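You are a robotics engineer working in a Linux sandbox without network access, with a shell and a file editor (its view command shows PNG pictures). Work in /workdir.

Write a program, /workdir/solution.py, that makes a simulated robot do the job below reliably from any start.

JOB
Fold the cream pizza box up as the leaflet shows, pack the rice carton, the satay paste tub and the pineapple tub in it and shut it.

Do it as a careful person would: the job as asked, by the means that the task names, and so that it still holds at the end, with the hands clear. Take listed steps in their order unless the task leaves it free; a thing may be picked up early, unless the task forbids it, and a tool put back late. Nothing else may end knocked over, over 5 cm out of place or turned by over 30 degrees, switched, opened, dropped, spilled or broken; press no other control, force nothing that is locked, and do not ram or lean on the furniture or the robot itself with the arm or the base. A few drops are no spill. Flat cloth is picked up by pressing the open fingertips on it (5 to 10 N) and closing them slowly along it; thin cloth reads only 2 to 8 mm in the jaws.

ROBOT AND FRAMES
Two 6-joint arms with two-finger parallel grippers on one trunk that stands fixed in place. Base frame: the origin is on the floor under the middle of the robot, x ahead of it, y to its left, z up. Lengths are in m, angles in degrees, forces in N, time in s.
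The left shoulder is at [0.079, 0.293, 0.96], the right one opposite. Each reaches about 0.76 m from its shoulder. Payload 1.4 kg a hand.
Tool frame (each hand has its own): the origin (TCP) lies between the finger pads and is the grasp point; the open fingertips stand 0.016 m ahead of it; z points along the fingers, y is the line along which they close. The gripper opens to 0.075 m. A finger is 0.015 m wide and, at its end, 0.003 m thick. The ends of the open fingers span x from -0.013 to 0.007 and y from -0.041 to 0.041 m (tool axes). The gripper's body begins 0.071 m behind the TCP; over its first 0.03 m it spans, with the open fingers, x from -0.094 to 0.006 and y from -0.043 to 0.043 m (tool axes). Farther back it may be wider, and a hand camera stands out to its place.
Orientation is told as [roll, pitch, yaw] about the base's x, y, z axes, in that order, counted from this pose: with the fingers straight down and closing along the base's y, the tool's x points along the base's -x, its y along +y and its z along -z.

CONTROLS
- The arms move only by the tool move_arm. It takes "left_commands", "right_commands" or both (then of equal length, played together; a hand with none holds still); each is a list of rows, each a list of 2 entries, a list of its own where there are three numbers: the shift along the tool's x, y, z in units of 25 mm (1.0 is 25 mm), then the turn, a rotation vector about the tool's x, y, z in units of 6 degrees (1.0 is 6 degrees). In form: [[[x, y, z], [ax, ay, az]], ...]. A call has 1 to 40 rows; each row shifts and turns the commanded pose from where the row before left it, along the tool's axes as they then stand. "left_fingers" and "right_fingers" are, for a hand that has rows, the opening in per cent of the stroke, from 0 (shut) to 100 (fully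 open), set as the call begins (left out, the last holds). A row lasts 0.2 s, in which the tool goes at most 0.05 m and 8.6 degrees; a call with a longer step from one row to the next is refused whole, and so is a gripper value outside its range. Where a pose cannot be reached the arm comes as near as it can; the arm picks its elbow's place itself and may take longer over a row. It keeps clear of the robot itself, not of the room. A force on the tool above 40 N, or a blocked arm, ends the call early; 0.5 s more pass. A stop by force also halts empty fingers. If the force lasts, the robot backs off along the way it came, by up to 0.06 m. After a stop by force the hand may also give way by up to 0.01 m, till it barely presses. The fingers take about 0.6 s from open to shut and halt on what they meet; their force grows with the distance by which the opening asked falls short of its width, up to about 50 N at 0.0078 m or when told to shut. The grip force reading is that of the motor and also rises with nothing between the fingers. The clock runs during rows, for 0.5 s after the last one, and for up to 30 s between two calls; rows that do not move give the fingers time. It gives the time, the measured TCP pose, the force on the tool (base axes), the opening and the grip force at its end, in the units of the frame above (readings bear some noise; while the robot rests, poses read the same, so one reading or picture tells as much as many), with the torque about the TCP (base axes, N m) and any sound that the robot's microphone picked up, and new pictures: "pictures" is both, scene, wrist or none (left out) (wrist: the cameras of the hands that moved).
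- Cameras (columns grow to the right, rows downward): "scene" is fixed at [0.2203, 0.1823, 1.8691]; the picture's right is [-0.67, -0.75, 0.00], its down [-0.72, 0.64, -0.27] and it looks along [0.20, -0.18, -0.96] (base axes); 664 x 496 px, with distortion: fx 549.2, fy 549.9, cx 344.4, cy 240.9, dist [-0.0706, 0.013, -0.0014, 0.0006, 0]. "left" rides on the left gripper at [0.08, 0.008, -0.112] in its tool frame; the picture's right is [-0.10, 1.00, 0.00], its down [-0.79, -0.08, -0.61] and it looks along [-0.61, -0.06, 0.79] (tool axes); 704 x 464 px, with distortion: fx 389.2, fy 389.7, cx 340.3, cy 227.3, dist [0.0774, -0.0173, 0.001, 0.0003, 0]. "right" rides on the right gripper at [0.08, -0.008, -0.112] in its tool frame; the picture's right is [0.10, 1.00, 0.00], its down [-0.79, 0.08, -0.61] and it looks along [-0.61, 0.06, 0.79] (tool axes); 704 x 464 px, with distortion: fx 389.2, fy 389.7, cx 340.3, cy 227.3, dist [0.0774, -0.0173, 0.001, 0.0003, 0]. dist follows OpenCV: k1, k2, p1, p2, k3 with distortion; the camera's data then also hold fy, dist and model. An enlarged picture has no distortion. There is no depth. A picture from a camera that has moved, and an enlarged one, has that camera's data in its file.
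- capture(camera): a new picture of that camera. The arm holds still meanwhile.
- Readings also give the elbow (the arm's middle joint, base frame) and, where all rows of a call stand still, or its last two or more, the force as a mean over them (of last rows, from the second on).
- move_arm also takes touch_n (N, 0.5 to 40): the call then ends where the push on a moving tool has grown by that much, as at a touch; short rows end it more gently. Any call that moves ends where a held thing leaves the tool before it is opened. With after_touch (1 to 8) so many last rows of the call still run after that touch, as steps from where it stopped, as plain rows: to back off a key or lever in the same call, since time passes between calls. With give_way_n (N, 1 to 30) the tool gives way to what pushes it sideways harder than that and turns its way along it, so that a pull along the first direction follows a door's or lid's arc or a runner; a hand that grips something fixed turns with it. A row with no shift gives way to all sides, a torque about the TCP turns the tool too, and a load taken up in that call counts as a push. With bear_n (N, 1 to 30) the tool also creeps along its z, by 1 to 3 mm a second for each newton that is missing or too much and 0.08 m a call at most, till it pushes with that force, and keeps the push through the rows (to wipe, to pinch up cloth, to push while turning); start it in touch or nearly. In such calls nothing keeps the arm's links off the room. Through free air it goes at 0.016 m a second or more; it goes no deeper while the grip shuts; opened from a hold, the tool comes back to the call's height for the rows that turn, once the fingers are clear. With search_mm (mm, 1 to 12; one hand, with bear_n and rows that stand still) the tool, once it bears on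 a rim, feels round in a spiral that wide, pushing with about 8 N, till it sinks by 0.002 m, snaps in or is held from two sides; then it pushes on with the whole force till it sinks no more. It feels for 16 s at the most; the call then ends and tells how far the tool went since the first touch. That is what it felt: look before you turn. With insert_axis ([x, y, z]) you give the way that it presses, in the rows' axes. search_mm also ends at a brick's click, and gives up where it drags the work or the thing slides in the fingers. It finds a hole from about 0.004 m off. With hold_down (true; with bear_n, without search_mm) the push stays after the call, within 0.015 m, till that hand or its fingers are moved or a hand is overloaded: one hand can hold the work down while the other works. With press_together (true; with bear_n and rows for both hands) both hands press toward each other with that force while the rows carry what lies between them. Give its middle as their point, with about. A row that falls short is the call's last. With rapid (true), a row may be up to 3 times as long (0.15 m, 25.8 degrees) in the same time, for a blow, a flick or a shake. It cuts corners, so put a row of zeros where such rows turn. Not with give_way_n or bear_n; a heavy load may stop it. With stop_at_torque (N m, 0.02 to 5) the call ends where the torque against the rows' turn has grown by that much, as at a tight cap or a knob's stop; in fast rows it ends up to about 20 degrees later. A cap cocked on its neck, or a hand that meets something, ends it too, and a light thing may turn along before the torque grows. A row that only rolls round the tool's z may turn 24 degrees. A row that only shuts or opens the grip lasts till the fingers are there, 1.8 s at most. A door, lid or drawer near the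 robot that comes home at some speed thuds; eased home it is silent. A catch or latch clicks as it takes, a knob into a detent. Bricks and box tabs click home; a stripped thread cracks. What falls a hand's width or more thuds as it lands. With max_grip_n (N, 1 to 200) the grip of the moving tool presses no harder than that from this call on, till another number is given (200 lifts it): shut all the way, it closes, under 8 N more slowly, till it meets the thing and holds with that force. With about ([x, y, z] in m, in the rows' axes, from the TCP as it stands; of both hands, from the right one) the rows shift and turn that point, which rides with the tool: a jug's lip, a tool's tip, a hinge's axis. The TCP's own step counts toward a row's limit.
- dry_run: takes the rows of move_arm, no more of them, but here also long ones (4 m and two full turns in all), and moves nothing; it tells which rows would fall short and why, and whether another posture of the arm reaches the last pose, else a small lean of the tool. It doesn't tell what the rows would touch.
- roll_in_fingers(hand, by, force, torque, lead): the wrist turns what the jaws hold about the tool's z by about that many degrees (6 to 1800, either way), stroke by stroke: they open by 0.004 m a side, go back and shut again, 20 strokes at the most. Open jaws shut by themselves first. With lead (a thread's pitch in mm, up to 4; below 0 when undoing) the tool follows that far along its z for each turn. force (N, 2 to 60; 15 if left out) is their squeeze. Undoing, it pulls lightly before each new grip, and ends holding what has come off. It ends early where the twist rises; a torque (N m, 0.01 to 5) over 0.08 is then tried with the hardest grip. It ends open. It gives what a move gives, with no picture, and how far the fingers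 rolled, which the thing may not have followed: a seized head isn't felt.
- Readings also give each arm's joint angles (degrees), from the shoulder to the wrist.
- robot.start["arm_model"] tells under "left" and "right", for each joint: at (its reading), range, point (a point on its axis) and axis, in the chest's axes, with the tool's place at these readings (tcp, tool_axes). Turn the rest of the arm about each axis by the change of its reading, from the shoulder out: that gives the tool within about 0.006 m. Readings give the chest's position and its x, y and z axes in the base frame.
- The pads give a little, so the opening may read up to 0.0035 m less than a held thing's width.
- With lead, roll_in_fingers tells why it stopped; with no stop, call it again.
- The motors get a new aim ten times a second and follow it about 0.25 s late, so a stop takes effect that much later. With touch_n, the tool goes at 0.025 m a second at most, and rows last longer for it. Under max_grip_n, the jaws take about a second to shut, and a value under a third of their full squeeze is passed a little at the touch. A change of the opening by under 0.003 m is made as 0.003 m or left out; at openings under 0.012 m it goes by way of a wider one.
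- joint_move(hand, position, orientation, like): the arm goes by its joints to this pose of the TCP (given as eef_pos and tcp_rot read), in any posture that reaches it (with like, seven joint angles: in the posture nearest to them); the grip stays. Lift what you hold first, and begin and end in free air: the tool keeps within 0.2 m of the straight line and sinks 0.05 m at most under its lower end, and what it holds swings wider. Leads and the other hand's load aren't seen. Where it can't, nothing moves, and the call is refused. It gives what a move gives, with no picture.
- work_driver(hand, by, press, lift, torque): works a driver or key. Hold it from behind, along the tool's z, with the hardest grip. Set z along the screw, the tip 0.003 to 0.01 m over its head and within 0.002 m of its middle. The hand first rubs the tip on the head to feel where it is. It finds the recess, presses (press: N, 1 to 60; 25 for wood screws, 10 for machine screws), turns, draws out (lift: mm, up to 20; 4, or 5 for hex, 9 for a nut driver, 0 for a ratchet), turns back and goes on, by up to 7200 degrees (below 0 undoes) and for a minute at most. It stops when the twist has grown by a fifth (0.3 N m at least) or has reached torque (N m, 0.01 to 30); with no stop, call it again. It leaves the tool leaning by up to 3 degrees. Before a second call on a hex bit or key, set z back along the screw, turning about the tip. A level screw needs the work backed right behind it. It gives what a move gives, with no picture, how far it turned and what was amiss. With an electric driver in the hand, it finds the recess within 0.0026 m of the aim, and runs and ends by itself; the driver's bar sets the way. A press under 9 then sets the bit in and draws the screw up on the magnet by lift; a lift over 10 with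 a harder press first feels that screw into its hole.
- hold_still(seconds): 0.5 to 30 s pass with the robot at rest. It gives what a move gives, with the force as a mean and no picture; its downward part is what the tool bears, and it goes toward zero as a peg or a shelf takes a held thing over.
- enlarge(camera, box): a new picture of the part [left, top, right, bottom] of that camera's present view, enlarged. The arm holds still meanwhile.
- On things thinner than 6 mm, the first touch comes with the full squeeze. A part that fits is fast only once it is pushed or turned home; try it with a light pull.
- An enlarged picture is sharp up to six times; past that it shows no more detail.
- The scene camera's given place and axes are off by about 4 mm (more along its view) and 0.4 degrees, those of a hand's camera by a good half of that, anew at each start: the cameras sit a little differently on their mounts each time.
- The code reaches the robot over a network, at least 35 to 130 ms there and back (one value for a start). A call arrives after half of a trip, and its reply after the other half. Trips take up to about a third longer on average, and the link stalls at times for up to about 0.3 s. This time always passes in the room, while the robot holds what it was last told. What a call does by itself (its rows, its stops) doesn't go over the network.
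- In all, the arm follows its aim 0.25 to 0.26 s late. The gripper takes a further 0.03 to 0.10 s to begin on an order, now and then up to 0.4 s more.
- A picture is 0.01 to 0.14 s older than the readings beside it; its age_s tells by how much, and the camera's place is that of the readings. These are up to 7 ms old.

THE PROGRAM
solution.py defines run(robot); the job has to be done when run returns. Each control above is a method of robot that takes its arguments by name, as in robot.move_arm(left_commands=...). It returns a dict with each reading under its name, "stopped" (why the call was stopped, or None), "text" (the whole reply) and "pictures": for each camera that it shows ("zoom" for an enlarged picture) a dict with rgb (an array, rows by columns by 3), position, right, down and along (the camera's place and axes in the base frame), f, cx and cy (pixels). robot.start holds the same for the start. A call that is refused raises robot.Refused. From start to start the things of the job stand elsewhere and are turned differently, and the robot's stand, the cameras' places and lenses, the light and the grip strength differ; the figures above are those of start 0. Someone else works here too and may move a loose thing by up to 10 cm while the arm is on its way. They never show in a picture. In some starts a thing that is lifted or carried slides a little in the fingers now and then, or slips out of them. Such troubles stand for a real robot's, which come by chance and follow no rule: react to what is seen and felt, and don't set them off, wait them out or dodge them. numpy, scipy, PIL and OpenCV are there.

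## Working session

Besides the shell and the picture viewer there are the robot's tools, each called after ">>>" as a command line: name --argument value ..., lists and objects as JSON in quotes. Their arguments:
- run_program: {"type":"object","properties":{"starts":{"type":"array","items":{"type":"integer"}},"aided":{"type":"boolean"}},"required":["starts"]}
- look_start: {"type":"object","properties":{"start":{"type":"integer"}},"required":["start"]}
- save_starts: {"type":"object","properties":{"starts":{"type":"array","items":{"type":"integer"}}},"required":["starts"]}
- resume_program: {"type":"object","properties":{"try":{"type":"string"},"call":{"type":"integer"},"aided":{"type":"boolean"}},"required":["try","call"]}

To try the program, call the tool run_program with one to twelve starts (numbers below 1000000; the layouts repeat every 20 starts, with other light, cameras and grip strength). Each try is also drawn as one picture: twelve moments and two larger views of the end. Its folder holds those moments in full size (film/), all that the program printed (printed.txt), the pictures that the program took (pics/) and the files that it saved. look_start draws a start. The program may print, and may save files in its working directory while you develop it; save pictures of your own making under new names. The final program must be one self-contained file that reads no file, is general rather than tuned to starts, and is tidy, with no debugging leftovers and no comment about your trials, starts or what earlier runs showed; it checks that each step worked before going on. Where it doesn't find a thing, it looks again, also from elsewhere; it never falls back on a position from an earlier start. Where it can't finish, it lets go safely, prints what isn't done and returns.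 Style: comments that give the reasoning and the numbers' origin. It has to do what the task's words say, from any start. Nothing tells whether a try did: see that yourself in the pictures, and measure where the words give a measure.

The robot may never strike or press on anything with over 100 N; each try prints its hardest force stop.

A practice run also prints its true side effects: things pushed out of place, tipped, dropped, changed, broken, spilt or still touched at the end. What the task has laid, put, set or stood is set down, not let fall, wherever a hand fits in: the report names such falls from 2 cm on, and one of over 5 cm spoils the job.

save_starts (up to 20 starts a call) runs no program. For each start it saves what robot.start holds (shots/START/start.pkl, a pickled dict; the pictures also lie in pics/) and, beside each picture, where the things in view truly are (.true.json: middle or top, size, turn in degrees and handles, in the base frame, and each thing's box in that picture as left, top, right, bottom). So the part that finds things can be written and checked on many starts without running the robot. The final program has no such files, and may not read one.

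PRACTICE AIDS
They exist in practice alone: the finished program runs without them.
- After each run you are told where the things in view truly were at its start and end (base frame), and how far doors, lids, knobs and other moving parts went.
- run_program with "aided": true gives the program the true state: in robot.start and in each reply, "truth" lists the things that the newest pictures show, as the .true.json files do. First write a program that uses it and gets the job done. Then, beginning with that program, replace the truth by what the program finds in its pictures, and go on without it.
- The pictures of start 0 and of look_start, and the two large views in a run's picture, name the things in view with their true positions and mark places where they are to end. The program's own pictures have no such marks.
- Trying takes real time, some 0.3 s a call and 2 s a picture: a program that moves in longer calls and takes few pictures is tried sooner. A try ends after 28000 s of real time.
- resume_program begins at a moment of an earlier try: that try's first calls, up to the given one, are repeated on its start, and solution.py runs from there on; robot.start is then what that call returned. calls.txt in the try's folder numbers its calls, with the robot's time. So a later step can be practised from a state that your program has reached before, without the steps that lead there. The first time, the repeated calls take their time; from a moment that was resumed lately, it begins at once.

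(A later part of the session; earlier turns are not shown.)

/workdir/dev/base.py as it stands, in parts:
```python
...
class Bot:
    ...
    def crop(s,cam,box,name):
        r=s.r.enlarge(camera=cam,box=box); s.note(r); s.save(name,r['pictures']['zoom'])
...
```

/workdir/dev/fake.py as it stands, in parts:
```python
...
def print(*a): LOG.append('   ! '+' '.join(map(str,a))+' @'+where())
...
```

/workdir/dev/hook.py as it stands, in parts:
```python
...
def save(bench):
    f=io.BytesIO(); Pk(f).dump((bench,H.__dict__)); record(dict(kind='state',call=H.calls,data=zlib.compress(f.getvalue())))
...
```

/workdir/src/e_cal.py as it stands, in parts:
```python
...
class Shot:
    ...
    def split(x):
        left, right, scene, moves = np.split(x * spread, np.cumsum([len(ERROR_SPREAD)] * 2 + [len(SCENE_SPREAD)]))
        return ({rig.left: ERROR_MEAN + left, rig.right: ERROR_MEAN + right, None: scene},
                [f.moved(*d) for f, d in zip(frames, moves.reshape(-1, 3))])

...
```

>>> run_program --starts '[100,101,102,103,104,105,106,107]' --aided false

```text
start 100: the program ran to its end; ended at 1333 s after 903 calls; force stops 0; side effects: none; picture: runs/106_start100/film.png
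truly, at the start (base frame, m): cream pizza box middle [0.525, 0.201, 0.742], turned 5.0 degrees; rice carton middle [0.539, -0.101, 0.764], turned -34.0 degrees; cream pizza box inside top [0.525, 0.203, 0.743], turned 5.0 degrees; satay paste tub middle [0.441, -0.244, 0.765], turned -34.0 degrees; pineapple tub middle [0.489, -0.174, 0.765], turned -34.0 degrees; cream pizza box left side middle [0.422, 0.191, 0.742], turned to -0.0 degrees (shut 90.0, open 0.0); cream pizza box left back ear middle [0.412, 0.3, 0.742], turned to -0.0 degrees (shut 90.0, open 0.0); cream pizza box left front ear middle [0.432, 0.08, 0.742], turned to 0.0 degrees (shut 90.0, open 0.0); cream pizza box back wall middle [0.515, 0.31, 0.742], turned to -0.0 degrees (shut 90.0, open 0.0); cream pizza box left lid wing middle [0.411, 0.408, 0.741], turned to 0.0 degrees (shut 90.0, open 0.0); cream pizza box front wall middle [0.535, 0.092, 0.742], turned to -0.0 degrees (shut 90.0, open 0.0); cream pizza box wall top middle [0.538, 0.066, 0.742], turned to 0.0 degrees (shut 90.0, open 0.0); cream pizza box inner wall middle [0.54, 0.041, 0.742], turned to 0.0 degrees (shut 90.0, open 0.0); cream pizza box lid middle [0.506, 0.413, 0.741], turned to 0.0 degrees (shut 90.0, open 0.0); cream pizza box right side middle [0.629, 0.211, 0.742], turned to -0.0 degrees (shut 90.0, open 0.0); cream pizza box right back ear middle [0.619, 0.319, 0.742], turned to -0.0 degrees (shut 90.0, open 0.0)
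truly, at the end (base frame, m): cream pizza box middle [0.415, 0.064, 0.741], turned 17.0 degrees; cream pizza box back wall middle [0.389, 0.147, 0.764], turned to 87.5 degrees (shut 90.0, open 0.0); cream pizza box left back ear middle [0.337, 0.127, 0.764], turned to 89.4 degrees (shut 90.0, open 0.0); rice kit board middle [0.489, -0.174, 0.744], turned -34.0 degrees; cream pizza box lid middle [0.413, 0.07, 0.785], turned to 93.6 degrees (shut 90.0, open 0.0); cream pizza box left lid wing middle [0.34, 0.045, 0.767], turned to 88.3 degrees (shut 90.0, open 0.0); cream pizza box left side middle [0.337, 0.039, 0.764], turned to 89.5 degrees (shut 90.0, open 0.0)
truly, parts that move: cream pizza box left side turns from 90 (shut) to 0 (open) degrees: -0 at the start, -0.1 to 160.9 on the way, 89.5 at the end; cream pizza box left back ear turns from 90 (shut) to 0 (open) degrees: -0 at the start, -78.9 to 150.7 on the way, 89.4 at the end; cream pizza box left front ear turns from 90 (shut) to 0 (open) degrees: 0 at the start, -78.9 to 131.5 on the way, 89.6 at the end; cream pizza box back wall turns from 90 (shut) to 0 (open) degrees: -0 at the start, -0.1 to 90.6 on the way, 87.5 at the end; cream pizza box left lid wing turns from 90 (shut) to 0 (open) degrees: 0 at the start, 0 to 162.7 on the way, 88.3 at the end; cream pizza box front wall turns from 90 (shut) to 0 (open) degrees: -0 at the start, -0 to 92.7 on the way, 89.4 at the end; cream pizza box wall top turns from 90 (shut) to 0 (open) degrees: 0 at the start, 0 to 98.1 on the way, 84 at the end; cream pizza box inner wall turns from 90 (shut) to 0 (open) degrees: 0 at the start, 0 to 109.9 on the way, 95 at the end

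start 101: the program ran to its end; ended at 1413 s after 945 calls; force stops 0; side effects: none; picture: runs/106_start101/film.png
truly, at the start (base frame, m): cream pizza box middle [0.347, 0.187, 0.742], turned 35.0 degrees; rice carton middle [0.445, -0.191, 0.764], turned -127.0 degrees; cream pizza box inside top [0.346, 0.188, 0.743], turned 35.0 degrees; satay paste tub middle [0.308, -0.086, 0.765], turned -127.0 degrees; pineapple tub middle [0.375, -0.138, 0.765], turned -127.0 degrees; cream pizza box back wall middle [0.285, 0.277, 0.742], turned to -0.0 degrees (shut 90.0, open 0.0); cream pizza box right side middle [0.433, 0.246, 0.742], turned to -0.0 degrees (shut 90.0, open 0.0); cream pizza box left side middle [0.261, 0.128, 0.742], turned to -0.0 degrees (shut 90.0, open 0.0); cream pizza box front wall middle [0.409, 0.097, 0.742], turned to -0.0 degrees (shut 90.0, open 0.0); cream pizza box right back ear middle [0.371, 0.336, 0.742], turned to -0.0 degrees (shut 90.0, open 0.0); cream pizza box left back ear middle [0.2, 0.218, 0.742], turned to -0.0 degrees (shut 90.0, open 0.0); rice kit board middle [0.375, -0.138, 0.744], turned -127.0 degrees; cream pizza box wall top middle [0.424, 0.076, 0.742], turned to 0.0 degrees (shut 90.0, open 0.0); cream pizza box right front ear middle [0.496, 0.154, 0.742], turned to -0.0 degrees (shut 90.0, open 0.0); cream pizza box left front ear middle [0.325, 0.036, 0.742], turned to 0.0 degrees (shut 90.0, open 0.0); cream pizza box inner wall middle [0.438, 0.055, 0.742], turned to 0.0 degrees (shut 90.0, open 0.0)
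truly, at the end (base frame, m): cream pizza box middle [0.427, 0.095, 0.741], turned -1.0 degrees; cream pizza box inside top [0.428, 0.097, 0.743], turned -1.0 degrees; cream pizza box left back ear middle [0.373, 0.179, 0.764], turned to 91.7 degrees (shut 90.0, open 0.0); cream pizza box back wall middle [0.429, 0.182, 0.764], turned to 88.9 degrees (shut 90.0, open 0.0); cream pizza box left lid wing middle [0.35, 0.1, 0.766], turned to 88.3 degrees (shut 90.0, open 0.0); rice kit board middle [0.375, -0.138, 0.744], turned -127.0 degrees; cream pizza box left side middle [0.346, 0.097, 0.764], turned to 89.5 degrees (shut 90.0, open 0.0); cream pizza box lid middle [0.428, 0.101, 0.783], turned to 93.3 degrees (shut 90.0, open 0.0)
truly, parts that move: cream pizza box back wall turns from 90 (shut) to 0 (open) degrees: -0 at the start, -0.1 to 90.6 on the way, 88.9 at the end; cream pizza box right side turns from 90 (shut) to 0 (open) degrees: -0 at the start, -0 to 141.3 on the way, 89.5 at the end; cream pizza box left side turns from 90 (shut) to 0 (open) degrees: -0 at the start, -0 to 160.7 on the way, 89.5 at the end; cream pizza box front wall turns from 90 (shut) to 0 (open) degrees: -0 at the start, -6.5 to 92.1 on the way, 89.4 at the end; cream pizza box right back ear turns from 90 (shut) to 0 (open) degrees: -0 at the start, -14.2 to 157.4 on the way, 91.7 at the end; cream pizza box left back ear turns from 90 (shut) to 0 (open) degrees: -0 at the start, -78 to 157.2 on the way, 91.7 at the end; cream pizza box wall top turns from 90 (shut) to 0 (open) degrees: 0 at the start, 0 to 98.5 on the way, 85.4 at the end; cream pizza box right front ear turns from 90 (shut) to 0 (open) degrees: -0 at the start, -14.2 to 158.5 on the way, 89.6 at the end

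start 102: the program ran to its end; ended at 1352 s after 895 calls; force stops 0; side effects: none; picture: runs/106_start102/film.png
truly, at the start (base frame, m): cream pizza box middle [0.286, 0.045, 0.742], turned -3.0 degrees; rice carton middle [0.276, -0.221, 0.764], turned 89.0 degrees; cream pizza box inside top [0.286, 0.046, 0.743], turned -3.0 degrees; satay paste tub middle [0.449, -0.223, 0.765], turned 89.0 degrees; pineapple tub middle [0.364, -0.222, 0.765], turned 89.0 degrees; cream pizza box front wall middle [0.28, -0.064, 0.742], turned to -0.0 degrees (shut 90.0, open 0.0); cream pizza box wall top middle [0.279, -0.09, 0.742], turned to 0.0 degrees (shut 90.0, open 0.0); rice kit board middle [0.364, -0.222, 0.744], turned 89.0 degrees; cream pizza box left side middle [0.182, 0.05, 0.742], turned to -0.0 degrees (shut 90.0, open 0.0); cream pizza box inner wall middle [0.278, -0.116, 0.742], turned to 0.0 degrees (shut 90.0, open 0.0); cream pizza box left front ear middle [0.176, -0.061, 0.742], turned to -0.0 degrees (shut 90.0, open 0.0); cream pizza box right side middle [0.39, 0.039, 0.742], turned to -0.0 degrees (shut 90.0, open 0.0); cream pizza box right front ear middle [0.384, -0.073, 0.742], turned to -0.0 degrees (shut 90.0, open 0.0); cream pizza box back wall middle [0.292, 0.154, 0.742], turned to -0.0 degrees (shut 90.0, open 0.0); cream pizza box left back ear middle [0.188, 0.159, 0.742], turned to -0.0 degrees (shut 90.0, open 0.0); cream pizza box right back ear middle [0.396, 0.148, 0.742], turned to -0.0 degrees (shut 90.0, open 0.0)
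truly, at the end (base frame, m): cream pizza box middle [0.388, 0.06, 0.741], turned 8.0 degrees; cream pizza box left back ear middle [0.321, 0.133, 0.764], turned to 93.0 degrees (shut 90.0, open 0.0); cream pizza box back wall middle [0.376, 0.146, 0.764], turned to 87.8 degrees (shut 90.0, open 0.0); cream pizza box lid middle [0.387, 0.066, 0.785], turned to 93.3 degrees (shut 90.0, open 0.0); cream pizza box left lid wing middle [0.31, 0.053, 0.768], turned to 88.2 degrees (shut 90.0, open 0.0); cream pizza box left side middle [0.307, 0.049, 0.764], turned to 89.5 degrees (shut 90.0, open 0.0)
truly, parts that move: cream pizza box front wall turns from 90 (shut) to 0 (open) degrees: -0 at the start, -8.8 to 91.6 on the way, 89.4 at the end; cream pizza box wall top turns from 90 (shut) to 0 (open) degrees: 0 at the start, 0 to 98.5 on the way, 86.1 at the end; cream pizza box left side turns from 90 (shut) to 0 (open) degrees: -0 at the start, -0 to 160.9 on the way, 89.5 at the end; cream pizza box inner wall turns from 90 (shut) to 0 (open) degrees: 0 at the start, 0 to 110.3 on the way, 93 at the end; cream pizza box left front ear turns from 90 (shut) to 0 (open) degrees: -0 at the start, -78.9 to 171.8 on the way, 89.6 at the end; cream pizza box right side turns from 90 (shut) to 0 (open) degrees: -0 at the start, -0 to 140.4 on the way, 89.5 at the end; cream pizza box right front ear turns from 90 (shut) to 0 (open) degrees: -0 at the start, -12.4 to 172 on the way, 89.6 at the end; cream pizza box back wall turns from 90 (shut) to 0 (open) degrees: -0 at the start, -2.3 to 90.7 on the way, 87.8 at the end

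start 103: the program ran to its end; ended at 1410 s after 927 calls; force stops 0; side effects: none; picture: runs/106_start103/film.png
truly, at the start (base frame, m): cream pizza box middle [0.443, 0.187, 0.742], turned -1.0 degrees; rice carton middle [0.367, -0.111, 0.764], turned 86.0 degrees; cream pizza box inside top [0.443, 0.189, 0.743], turned -1.0 degrees; satay paste tub middle [0.54, -0.123, 0.765], turned 86.0 degrees; pineapple tub middle [0.455, -0.117, 0.765], turned 86.0 degrees; cream pizza box left side middle [0.339, 0.189, 0.742], turned to -0.0 degrees (shut 90.0, open 0.0); cream pizza box left front ear middle [0.337, 0.077, 0.742], turned to -0.0 degrees (shut 90.0, open 0.0); cream pizza box front wall middle [0.441, 0.078, 0.742], turned to -0.0 degrees (shut 90.0, open 0.0); rice kit board middle [0.455, -0.117, 0.744], turned 86.0 degrees; cream pizza box wall top middle [0.441, 0.052, 0.742], turned to 0.0 degrees (shut 90.0, open 0.0); cream pizza box left back ear middle [0.341, 0.298, 0.742], turned to -0.0 degrees (shut 90.0, open 0.0); cream pizza box inner wall middle [0.44, 0.027, 0.742], turned to 0.0 degrees (shut 90.0, open 0.0); cream pizza box back wall middle [0.445, 0.296, 0.742], turned to -0.0 degrees (shut 90.0, open 0.0); cream pizza box right side middle [0.547, 0.185, 0.742], turned to -0.0 degrees (shut 90.0, open 0.0); cream pizza box right front ear middle [0.545, 0.074, 0.742], turned to -0.0 degrees (shut 90.0, open 0.0); cream pizza box right back ear middle [0.549, 0.294, 0.742], turned to -0.0 degrees (shut 90.0, open 0.0)
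truly, at the end (base frame, m): cream pizza box middle [0.392, 0.081, 0.741], turned -1.0 degrees; cream pizza box inside top [0.392, 0.082, 0.743], turned -1.0 degrees; cream pizza box left back ear middle [0.337, 0.165, 0.764], turned to 89.9 degrees (shut 90.0, open 0.0); cream pizza box back wall middle [0.393, 0.168, 0.764], turned to 87.3 degrees (shut 90.0, open 0.0); rice kit board middle [0.455, -0.117, 0.744], turned 86.0 degrees
truly, parts that move: cream pizza box left side turns from 90 (shut) to 0 (open) degrees: -0 at the start, -0.1 to 160.7 on the way, 89.5 at the end; cream pizza box left front ear turns from 90 (shut) to 0 (open) degrees: -0 at the start, -78.4 to 132.3 on the way, 89.6 at the end; cream pizza box front wall turns from 90 (shut) to 0 (open) degrees: -0 at the start, -7.4 to 92.9 on the way, 89.4 at the end; cream pizza box wall top turns from 90 (shut) to 0 (open) degrees: 0 at the start, 0 to 98.5 on the way, 83.6 at the end; cream pizza box left back ear turns from 90 (shut) to 0 (open) degrees: -0 at the start, -78.3 to 153.7 on the way, 89.9 at the end; cream pizza box inner wall turns from 90 (shut) to 0 (open) degrees: 0 at the start, 0 to 110.3 on the way, 95.4 at the end; cream pizza box back wall turns from 90 (shut) to 0 (open) degrees: -0 at the start, -0 to 90.7 on the way, 87.3 at the end; cream pizza box right side turns from 90 (shut) to 0 (open) degrees: -0 at the start, -0 to 138.4 on the way, 89.5 at the end

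start 104: the program ran to its end; ended at 1357 s after 940 calls; force stops 0; side effects: none; picture: runs/106_start104/film.png
truly, at the start (base frame, m): cream pizza box middle [0.346, 0.159, 0.742], turned -25.0 degrees; rice carton middle [0.408, -0.165, 0.764], turned -75.0 degrees; cream pizza box inside top [0.346, 0.16, 0.743], turned -25.0 degrees; satay paste tub middle [0.241, -0.21, 0.765], turned -75.0 degrees; pineapple tub middle [0.323, -0.188, 0.765], turned -75.0 degrees; cream pizza box front wall middle [0.3, 0.059, 0.742], turned to -0.0 degrees (shut 90.0, open 0.0); cream pizza box wall top middle [0.29, 0.036, 0.742], turned to 0.0 degrees (shut 90.0, open 0.0); cream pizza box inner wall middle [0.279, 0.013, 0.742], turned to 0.0 degrees (shut 90.0, open 0.0); cream pizza box left side middle [0.251, 0.202, 0.742], turned to -0.0 degrees (shut 90.0, open 0.0); cream pizza box right front ear middle [0.394, 0.014, 0.742], turned to 0.0 degrees (shut 90.0, open 0.0); cream pizza box right side middle [0.441, 0.116, 0.742], turned to -0.0 degrees (shut 90.0, open 0.0); rice kit board middle [0.323, -0.188, 0.744], turned -75.0 degrees; cream pizza box back wall middle [0.391, 0.258, 0.742], turned to -0.0 degrees (shut 90.0, open 0.0); cream pizza box left back ear middle [0.296, 0.301, 0.742], turned to -0.0 degrees (shut 90.0, open 0.0); cream pizza box right back ear middle [0.485, 0.215, 0.742], turned to -0.0 degrees (shut 90.0, open 0.0); pizza box leaflet middle [0.634, 0.058, 0.873], turned -94.0 degrees
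truly, at the end (base frame, m): cream pizza box middle [0.389, 0.058, 0.741], turned 8.0 degrees; rice kit board middle [0.323, -0.188, 0.744], turned -75.0 degrees; cream pizza box left back ear middle [0.322, 0.132, 0.764], turned to 90.7 degrees (shut 90.0, open 0.0); cream pizza box back wall middle [0.377, 0.145, 0.764], turned to 87.4 degrees (shut 90.0, open 0.0); cream pizza box lid middle [0.388, 0.065, 0.785], turned to 93.8 degrees (shut 90.0, open 0.0); cream pizza box left lid wing middle [0.311, 0.051, 0.767], turned to 88.0 degrees (shut 90.0, open 0.0); cream pizza box left side middle [0.308, 0.047, 0.764], turned to 89.5 degrees (shut 90.0, open 0.0)
truly, parts that move: cream pizza box front wall turns from 90 (shut) to 0 (open) degrees: -0 at the start, -3.1 to 91 on the way, 89.4 at the end; cream pizza box wall top turns from 90 (shut) to 0 (open) degrees: 0 at the start, 0 to 98.5 on the way, 86.8 at the end; cream pizza box inner wall turns from 90 (shut) to 0 (open) degrees: 0 at the start, 0 to 108.1 on the way, 92.3 at the end; cream pizza box left side turns from 90 (shut) to 0 (open) degrees: -0 at the start, -0 to 160.2 on the way, 89.5 at the end; cream pizza box right front ear turns from 90 (shut) to 0 (open) degrees: 0 at the start, -18.3 to 143.2 on the way, 89.6 at the end; cream pizza box right side turns from 90 (shut) to 0 (open) degrees: -0 at the start, -0 to 142.7 on the way, 89.5 at the end; cream pizza box back wall turns from 90 (shut) to 0 (open) degrees: -0 at the start, -2.7 to 90.6 on the way, 87.4 at the end; cream pizza box left back ear turns from 90 (shut) to 0 (open) degrees: -0 at the start, -73 to 155.6 on the way, 90.7 at the end
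packing the pineapple tub: stopped in row 4 (right hand): the held thing left the tool; the commanded pose is now the measured one

start 105: the program ran to its end; ended at 1297 s after 884 calls; force stops 0; side effects: none; picture: runs/106_start105/film.png
truly, at the start (base frame, m): cream pizza box middle [0.455, 0.017, 0.742], turned 31.0 degrees; rice carton middle [0.569, -0.232, 0.764], turned -66.0 degrees; cream pizza box inside top [0.454, 0.018, 0.743], turned 31.0 degrees; satay paste tub middle [0.411, -0.302, 0.765], turned -66.0 degrees; pineapple tub middle [0.488, -0.268, 0.765], turned -66.0 degrees; cream pizza box left back ear middle [0.31, 0.057, 0.742], turned to -0.0 degrees (shut 90.0, open 0.0); cream pizza box left side middle [0.366, -0.036, 0.742], turned to -0.0 degrees (shut 90.0, open 0.0); cream pizza box left lid wing middle [0.264, 0.154, 0.741], turned to 0.0 degrees (shut 90.0, open 0.0); rice kit board middle [0.488, -0.268, 0.744], turned -66.0 degrees; cream pizza box back wall middle [0.399, 0.111, 0.742], turned to -0.0 degrees (shut 90.0, open 0.0); cream pizza box left front ear middle [0.423, -0.132, 0.742], turned to -0.0 degrees (shut 90.0, open 0.0); cream pizza box lid middle [0.346, 0.2, 0.741], turned to 0.0 degrees (shut 90.0, open 0.0); cream pizza box inner wall middle [0.538, -0.121, 0.742], turned to 0.0 degrees (shut 90.0, open 0.0); cream pizza box wall top middle [0.525, -0.099, 0.742], turned to 0.0 degrees (shut 90.0, open 0.0); cream pizza box front wall middle [0.511, -0.077, 0.742], turned to -0.0 degrees (shut 90.0, open 0.0); cream pizza box right back ear middle [0.489, 0.164, 0.742], turned to -0.0 degrees (shut 90.0, open 0.0)
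truly, at the end (base frame, m): cream pizza box middle [0.405, 0.056, 0.741], turned 9.0 degrees; cream pizza box inside top [0.404, 0.058, 0.743], turned 9.0 degrees; rice kit board middle [0.488, -0.268, 0.744], turned -66.0 degrees; cream pizza box left back ear middle [0.336, 0.13, 0.764], turned to 89.4 degrees (shut 90.0, open 0.0); cream pizza box back wall middle [0.391, 0.143, 0.764], turned to 87.2 degrees (shut 90.0, open 0.0); cream pizza box right back ear middle [0.448, 0.148, 0.764], turned to 89.4 degrees (shut 90.0, open 0.0); cream pizza box lid middle [0.404, 0.064, 0.786], turned to 92.9 degrees (shut 90.0, open 0.0); cream pizza box left lid wing middle [0.328, 0.049, 0.769], turned to 88.6 degrees (shut 90.0, open 0.0); cream pizza box left side middle [0.324, 0.044, 0.764], turned to 89.5 degrees (shut 90.0, open 0.0); cream pizza box left front ear middle [0.365, -0.034, 0.764], turned to 89.6 degrees (shut 90.0, open 0.0)
truly, parts that move: cream pizza box left back ear turns from 90 (shut) to 0 (open) degrees: -0 at the start, -77.7 to 152.2 on the way, 89.4 at the end; cream pizza box left side turns from 90 (shut) to 0 (open) degrees: -0 at the start, -0.1 to 160.6 on the way, 89.5 at the end; cream pizza box left lid wing turns from 90 (shut) to 0 (open) degrees: 0 at the start, -0.2 to 163.5 on the way, 88.6 at the end; cream pizza box back wall turns from 90 (shut) to 0 (open) degrees: -0 at the start, -0.1 to 90.6 on the way, 87.2 at the end; cream pizza box left front ear turns from 90 (shut) to 0 (open) degrees: -0 at the start, -77.7 to 151.8 on the way, 89.6 at the end; cream pizza box lid turns from 90 (shut) to 0 (open) degrees: 0 at the start, -1.4 to 92.9 on the way, 92.9 at the end; cream pizza box inner wall turns from 90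 (shut) to 0 (open) degrees: 0 at the start, 0 to 107.5 on the way, 96.3 at the end; cream pizza box wall top turns from 90 (shut) to 0 (open) degrees: 0 at the start, 0 to 97.7 on the way, 82.8 at the end

start 106: the program ran to its end; ended at 1882 s after 1229 calls; force stops 0; side effects: none; picture: runs/106_start106/film.png
truly, at the start (base frame, m): cream pizza box middle [0.266, 0.206, 0.742], turned 28.0 degrees; rice carton middle [0.287, -0.173, 0.764], turned 139.0 degrees; cream pizza box inside top [0.266, 0.207, 0.743], turned 28.0 degrees; satay paste tub middle [0.399, -0.042, 0.765], turned 139.0 degrees; pineapple tub middle [0.344, -0.106, 0.765], turned 139.0 degrees; cream pizza box right front ear middle [0.411, 0.156, 0.742], turned to 0.0 degrees (shut 90.0, open 0.0); cream pizza box right side middle [0.358, 0.255, 0.742], turned to -0.0 degrees (shut 90.0, open 0.0); cream pizza box front wall middle [0.318, 0.109, 0.742], turned to -0.0 degrees (shut 90.0, open 0.0); cream pizza box wall top middle [0.33, 0.086, 0.742], turned to 0.0 degrees (shut 90.0, open 0.0); cream pizza box inner wall middle [0.342, 0.064, 0.742], turned to 0.0 degrees (shut 90.0, open 0.0); cream pizza box right back ear middle [0.307, 0.35, 0.742], turned to -0.0 degrees (shut 90.0, open 0.0); rice kit board middle [0.344, -0.106, 0.744], turned 139.0 degrees; cream pizza box back wall middle [0.215, 0.302, 0.742], turned to -0.0 degrees (shut 90.0, open 0.0); cream pizza box left front ear middle [0.227, 0.058, 0.742], turned to 0.0 degrees (shut 90.0, open 0.0); cream pizza box left side middle [0.175, 0.157, 0.742], turned to -0.0 degrees (shut 90.0, open 0.0); pizza box leaflet middle [0.605, 0.032, 0.873], turned -88.0 degrees
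truly, at the end (base frame, m): cream pizza box middle [0.38, 0.146, 0.741], turned -2.0 degrees; cream pizza box inside top [0.38, 0.147, 0.743], turned -2.0 degrees; cream pizza box left back ear middle [0.326, 0.23, 0.764], turned to 91.2 degrees (shut 90.0, open 0.0); cream pizza box back wall middle [0.382, 0.233, 0.764], turned to 87.5 degrees (shut 90.0, open 0.0); cream pizza box left lid wing middle [0.302, 0.152, 0.768], turned to 88.3 degrees (shut 90.0, open 0.0); cream pizza box left side middle [0.298, 0.148, 0.764], turned to 89.5 degrees (shut 90.0, open 0.0); cream pizza box lid middle [0.38, 0.153, 0.785], turned to 93.2 degrees (shut 90.0, open 0.0); cream pizza box right lid wing middle [0.457, 0.148, 0.768], turned to 88.7 degrees (shut 90.0, open 0.0); rice kit board middle [0.344, -0.106, 0.744], turned 139.0 degrees; cream pizza box right side middle [0.462, 0.144, 0.764], turned to 89.5 degrees (shut 90.0, open 0.0); cream pizza box left front ear middle [0.325, 0.064, 0.764], turned to 89.6 degrees (shut 90.0, open 0.0); cream pizza box wall top middle [0.378, 0.062, 0.787], turned to 85.3 degrees (shut 90.0, open 0.0); cream pizza box lid flap middle [0.378, 0.07, 0.766], turned to 86.5 degrees (shut 90.0, open 0.0); cream pizza box inner wall middle [0.378, 0.066, 0.765], turned to 93.7 degrees (shut 90.0, open 0.0); cream pizza box front wall middle [0.378, 0.059, 0.764], turned to 89.4 degrees (shut 90.0, open 0.0)
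truly, parts that move: cream pizza box right front ear turns from 90 (shut) to 0 (open) degrees: 0 at the start, -10.9 to 143.9 on the way, 89.6 at the end; cream pizza box right side turns from 90 (shut) to 0 (open) degrees: -0 at the start, -0 to 139.6 on the way, 89.5 at the end; cream pizza box front wall turns from 90 (shut) to 0 (open) degrees: -0 at the start, -10.2 to 90.7 on the way, 89.4 at the end; cream pizza box wall top turns from 90 (shut) to 0 (open) degrees: 0 at the start, -0.3 to 98 on the way, 85.3 at the end; cream pizza box inner wall turns from 90 (shut) to 0 (open) degrees: 0 at the start, 0 to 110.1 on the way, 93.7 at the end; cream pizza box right back ear turns from 90 (shut) to 0 (open) degrees: -0 at the start, -10.9 to 158.8 on the way, 91.5 at the end; cream pizza box back wall turns from 90 (shut) to 0 (open) degrees: -0 at the start, -0.1 to 90.7 on the way, 87.5 at the end; cream pizza box left front ear turns from 90 (shut) to 0 (open) degrees: 0 at the start, -78.2 to 134.1 on the way, 89.6 at the end
finding the blank and what lies round it: the hands do not see the blank where it was thought to be
folding the side+: an arm fell short of its way

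start 107: the program ran to its end; ended at 1683 s after 1169 calls; force stops 0; side effects: none; picture: runs/106_start107/film.png
truly, at the start (base frame, m): cream pizza box middle [0.481, 0.209, 0.742], turned 27.0 degrees; rice carton middle [0.487, -0.199, 0.764], turned -138.0 degrees; cream pizza box inside top [0.48, 0.21, 0.743], turned 27.0 degrees; satay paste tub middle [0.371, -0.071, 0.765], turned -138.0 degrees; pineapple tub middle [0.428, -0.134, 0.765], turned -138.0 degrees; rice kit board middle [0.428, -0.134, 0.744], turned -138.0 degrees; cream pizza box left side middle [0.388, 0.162, 0.742], turned to -0.0 degrees (shut 90.0, open 0.0); cream pizza box left back ear middle [0.339, 0.259, 0.742], turned to -0.0 degrees (shut 90.0, open 0.0); cream pizza box left front ear middle [0.439, 0.062, 0.742], turned to -0.0 degrees (shut 90.0, open 0.0); cream pizza box left lid wing middle [0.3, 0.359, 0.741], turned to 0.0 degrees (shut 90.0, open 0.0); cream pizza box back wall middle [0.432, 0.306, 0.742], turned to -0.0 degrees (shut 90.0, open 0.0); cream pizza box inner wall middle [0.553, 0.065, 0.742], turned to 0.0 degrees (shut 90.0, open 0.0); cream pizza box wall top middle [0.542, 0.088, 0.742], turned to 0.0 degrees (shut 90.0, open 0.0); cream pizza box front wall middle [0.53, 0.111, 0.742], turned to -0.0 degrees (shut 90.0, open 0.0); cream pizza box lid middle [0.385, 0.399, 0.741], turned to 0.0 degrees (shut 90.0, open 0.0); cream pizza box right side middle [0.574, 0.256, 0.742], turned to -0.0 degrees (shut 90.0, open 0.0)
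truly, at the end (base frame, m): cream pizza box middle [0.401, 0.121, 0.741], turned 18.0 degrees; cream pizza box inside top [0.4, 0.123, 0.743], turned 18.0 degrees; rice kit board middle [0.428, -0.134, 0.744], turned -138.0 degrees; cream pizza box left back ear middle [0.321, 0.183, 0.764], turned to 89.4 degrees (shut 90.0, open 0.0); cream pizza box back wall middle [0.374, 0.205, 0.764], turned to 87.1 degrees (shut 90.0, open 0.0); cream pizza box right back ear middle [0.428, 0.218, 0.764], turned to 89.4 degrees (shut 90.0, open 0.0)
truly, parts that move: cream pizza box left side turns from 90 (shut) to 0 (open) degrees: -0 at the start, -0 to 160.6 on the way, 89.5 at the end; cream pizza box left back ear turns from 90 (shut) to 0 (open) degrees: -0 at the start, -77.7 to 155.1 on the way, 89.4 at the end; cream pizza box left front ear turns from 90 (shut) to 0 (open) degrees: -0 at the start, -77.7 to 153.7 on the way, 89.6 at the end; cream pizza box left lid wing turns from 90 (shut) to 0 (open) degrees: 0 at the start, 0 to 161.4 on the way, 87.6 at the end; cream pizza box back wall turns from 90 (shut) to 0 (open) degrees: -0 at the start, -0.1 to 90.6 on the way, 87.1 at the end; cream pizza box inner wall turns from 90 (shut) to 0 (open) degrees: 0 at the start, 0 to 109.1 on the way, 97.8 at the end; cream pizza box wall top turns from 90 (shut) to 0 (open) degrees: 0 at the start, -0.6 to 98.1 on the way, 81.1 at the end; cream pizza box front wall turns from 90 (shut) to 0 (open) degrees: -0 at the start, -2.5 to 95.7 on the way, 89.4 at the end
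folding the flap: no clear way for the left arm
```

```bash
cd /workdir; ls runs/106_start104 runs/106_start104/film; for s in 100 101 102 103 104 105 106 107; do echo "$s: $(cat runs/106_start$s/printed.txt | tr '\n' '|' | cut -c1-200)"; done; stat -c '%y %n' runs/106_start*/film.png | cut -c12-19,36-; python3 - <<'EOF'
from PIL import Image
ims=[Image.open(f'/workdir/runs/106_start{s}/film.png') for s in range(100,108)]
W=Image.new('RGB',(1280,1600))
for k,im in enumerate(ims[:4]): W.paste(im.crop((0,600,1280,1000)),(0,400*k))
W.save('/tmp/end_a.png')
for k,im in enumerate(ims[4:]): W.paste(im.crop((0,600,1280,1000)),(0,400*k))
W.save('/tmp/end_b.png')
EOF
```

```text
runs/106_start104:
calls.txt
film
film.png
pics
printed.txt
solution.py

runs/106_start104/film:
00_0s.png
01_39s.png
02_104s.png
03_155s.png
04_233s.png
05_327s.png
06_502s.png
07_690s.png
08_852s.png
09_1002s.png
10_1238s.png
11_1357s.png
100: 
101: 
102: 
103: 
104: packing the pineapple tub: stopped in row 4 (right hand): the held thing left the tool; the commanded pose is now the measured one|
105: 
106: finding the blank and what lies round it: the hands do not see the blank where it was thought to be|folding the side+: an arm fell short of its way|
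107: folding the flap: no clear way for the left arm|
00:00:00 runs/106_start100/film.png
00:00:00 runs/106_start101/film.png
00:00:00 runs/106_start102/film.png
00:00:00 runs/106_start103/film.png
00:00:00 runs/106_start104/film.png
00:00:00 runs/106_start105/film.png
00:00:00 runs/106_start106/film.png
00:00:00 runs/106_start107/film.png
```

View /tmp/end_a.png

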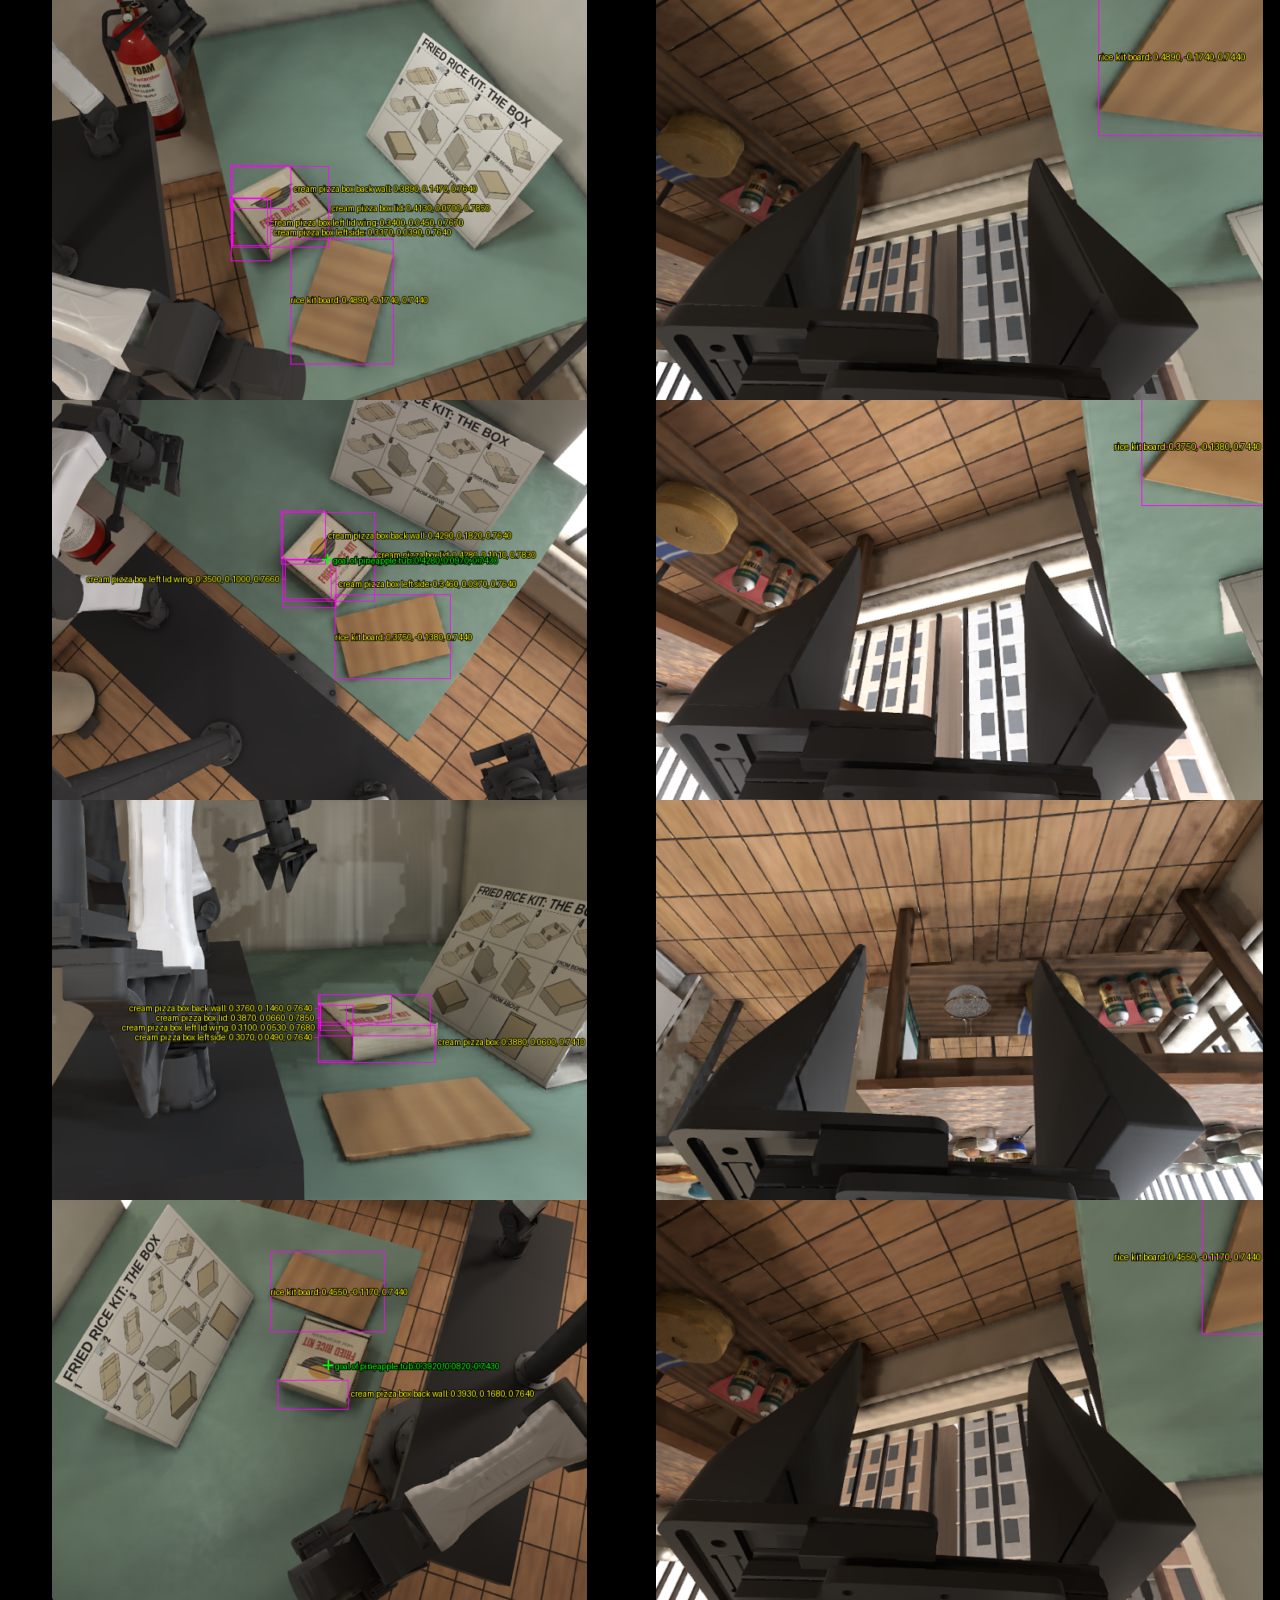

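View /tmp/end_b.png

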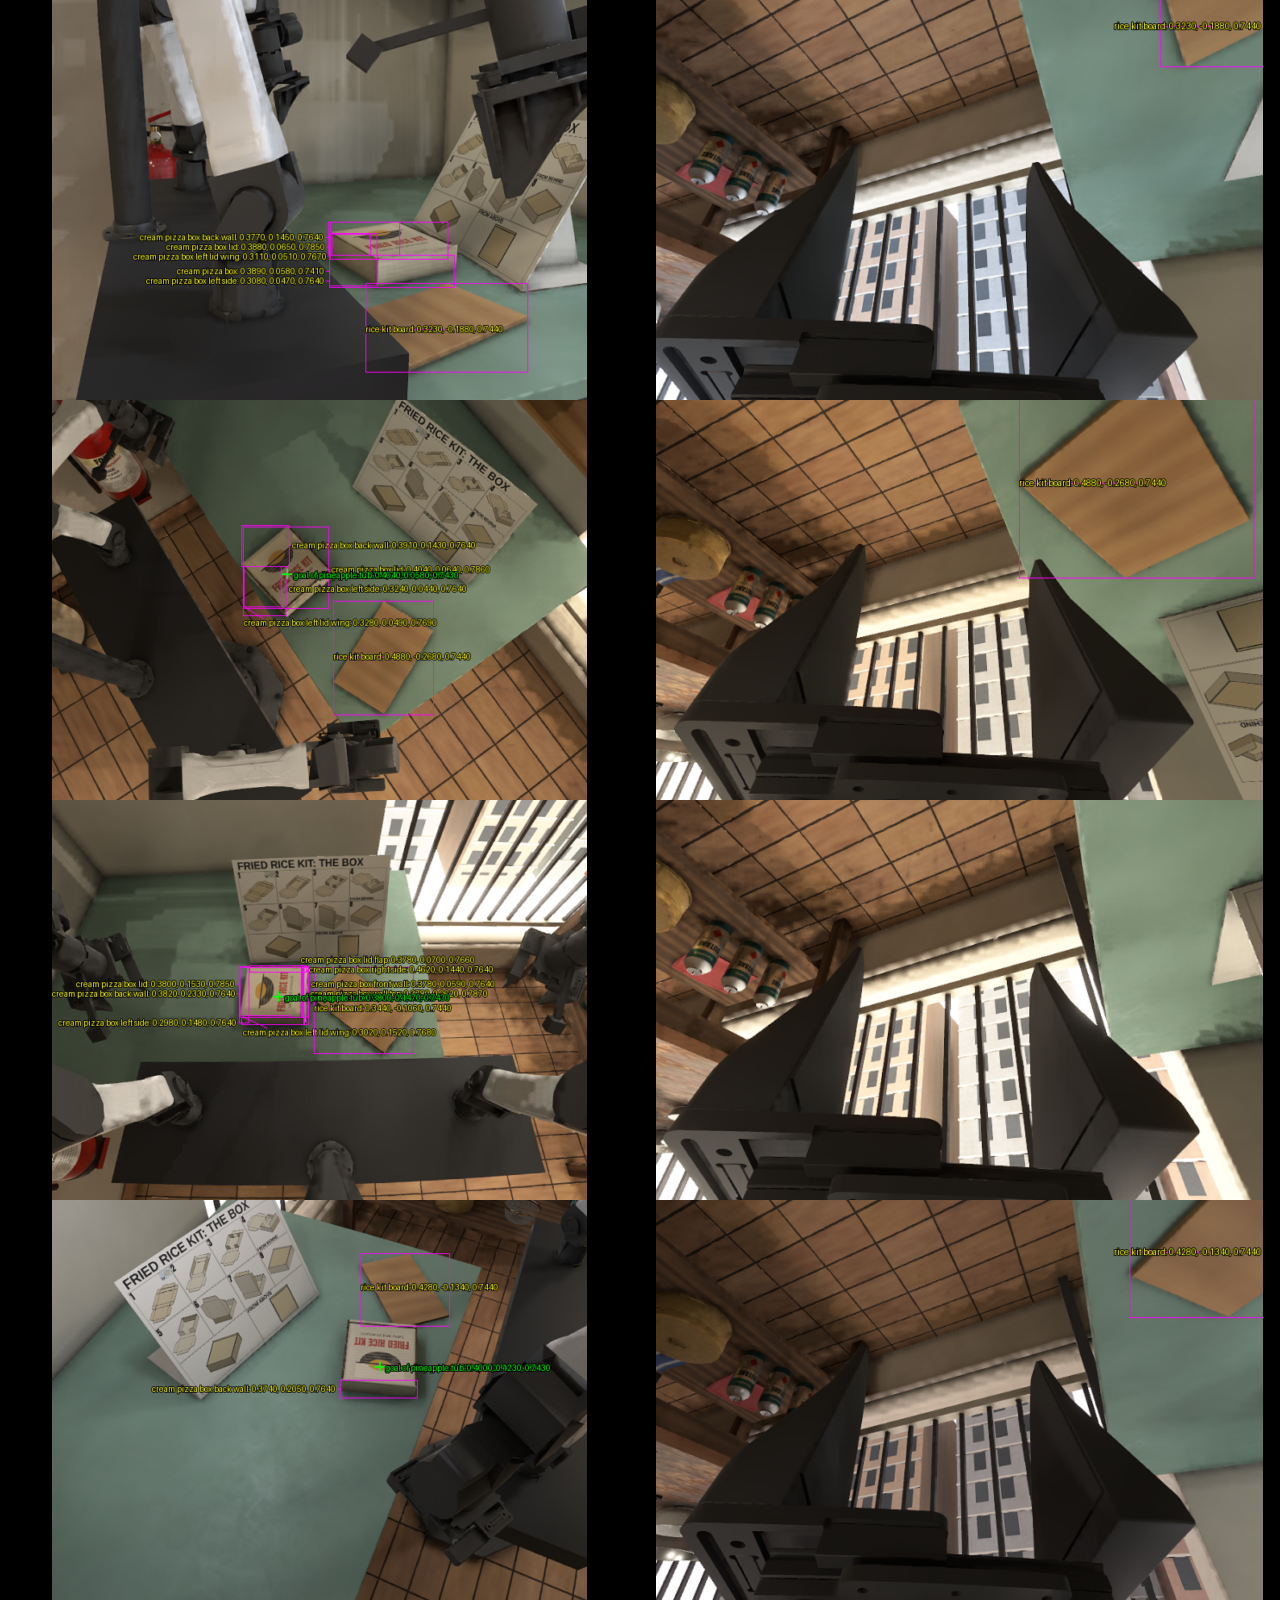

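```bash
cd /workdir; python3 - <<'EOF'
from PIL import Image
import glob,os
W=Image.new('RGB',(4*400,4*264+0))
W=Image.new('RGB',(1600,6*264))
for k,s in enumerate(range(100,108)):
    P=sorted(glob.glob(f'/workdir/runs/106_start{s}/pics/*.png'),key=lambda p:int(os.path.basename(p).split('_')[0]))
    print(s,len(P),[os.path.basename(p) for p in P[-8:]])
    for j,i in enumerate((-7,-3,-2)):
        W.paste(Image.open(P[i]).resize((400,264)),(400*(k%4),264*(j+3*(k//4))))
W.save('/tmp/in.png')
EOF
grep -n "left the tool" runs/106_start104/calls.txt | tail -3 | cut -c1-200; tail -3 runs/106_start104/calls.txt | cut -c1-200
```

```text
100 170 ['912_right.png', '913_right.png', '914_zoom.png', '917_right.png', '918_zoom.png', '957_left.png', '959_right.png', '960_zoom.png']
101 180 ['948_right.png', '949_right.png', '950_zoom.png', '953_right.png', '954_zoom.png', '998_left.png', '1000_right.png', '1001_zoom.png']
102 165 ['900_right.png', '901_right.png', '902_zoom.png', '906_right.png', '907_zoom.png', '945_left.png', '947_right.png', '948_zoom.png']
103 170 ['936_right.png', '937_right.png', '938_zoom.png', '941_right.png', '942_zoom.png', '979_left.png', '981_right.png', '982_zoom.png']
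104 181 ['944_right.png', '945_right.png', '946_zoom.png', '949_right.png', '950_zoom.png', '991_left.png', '993_right.png', '994_zoom.png']
105 161 ['889_right.png', '890_right.png', '891_zoom.png', '894_right.png', '895_zoom.png', '935_left.png', '937_right.png', '938_zoom.png']
106 247 ['1245_right.png', '1246_right.png', '1247_zoom.png', '1250_right.png', '1251_zoom.png', '1288_left.png', '1290_right.png', '1291_zoom.png']
107 220 ['1179_right.png', '1180_right.png', '1181_zoom.png', '1184_right.png', '1185_zoom.png', '1223_left.png', '1225_right.png', '1226_zoom.png']
938 1345.0 s enlarge
939 1354.5 s move_arm
940 1357.4 s move_arm
```

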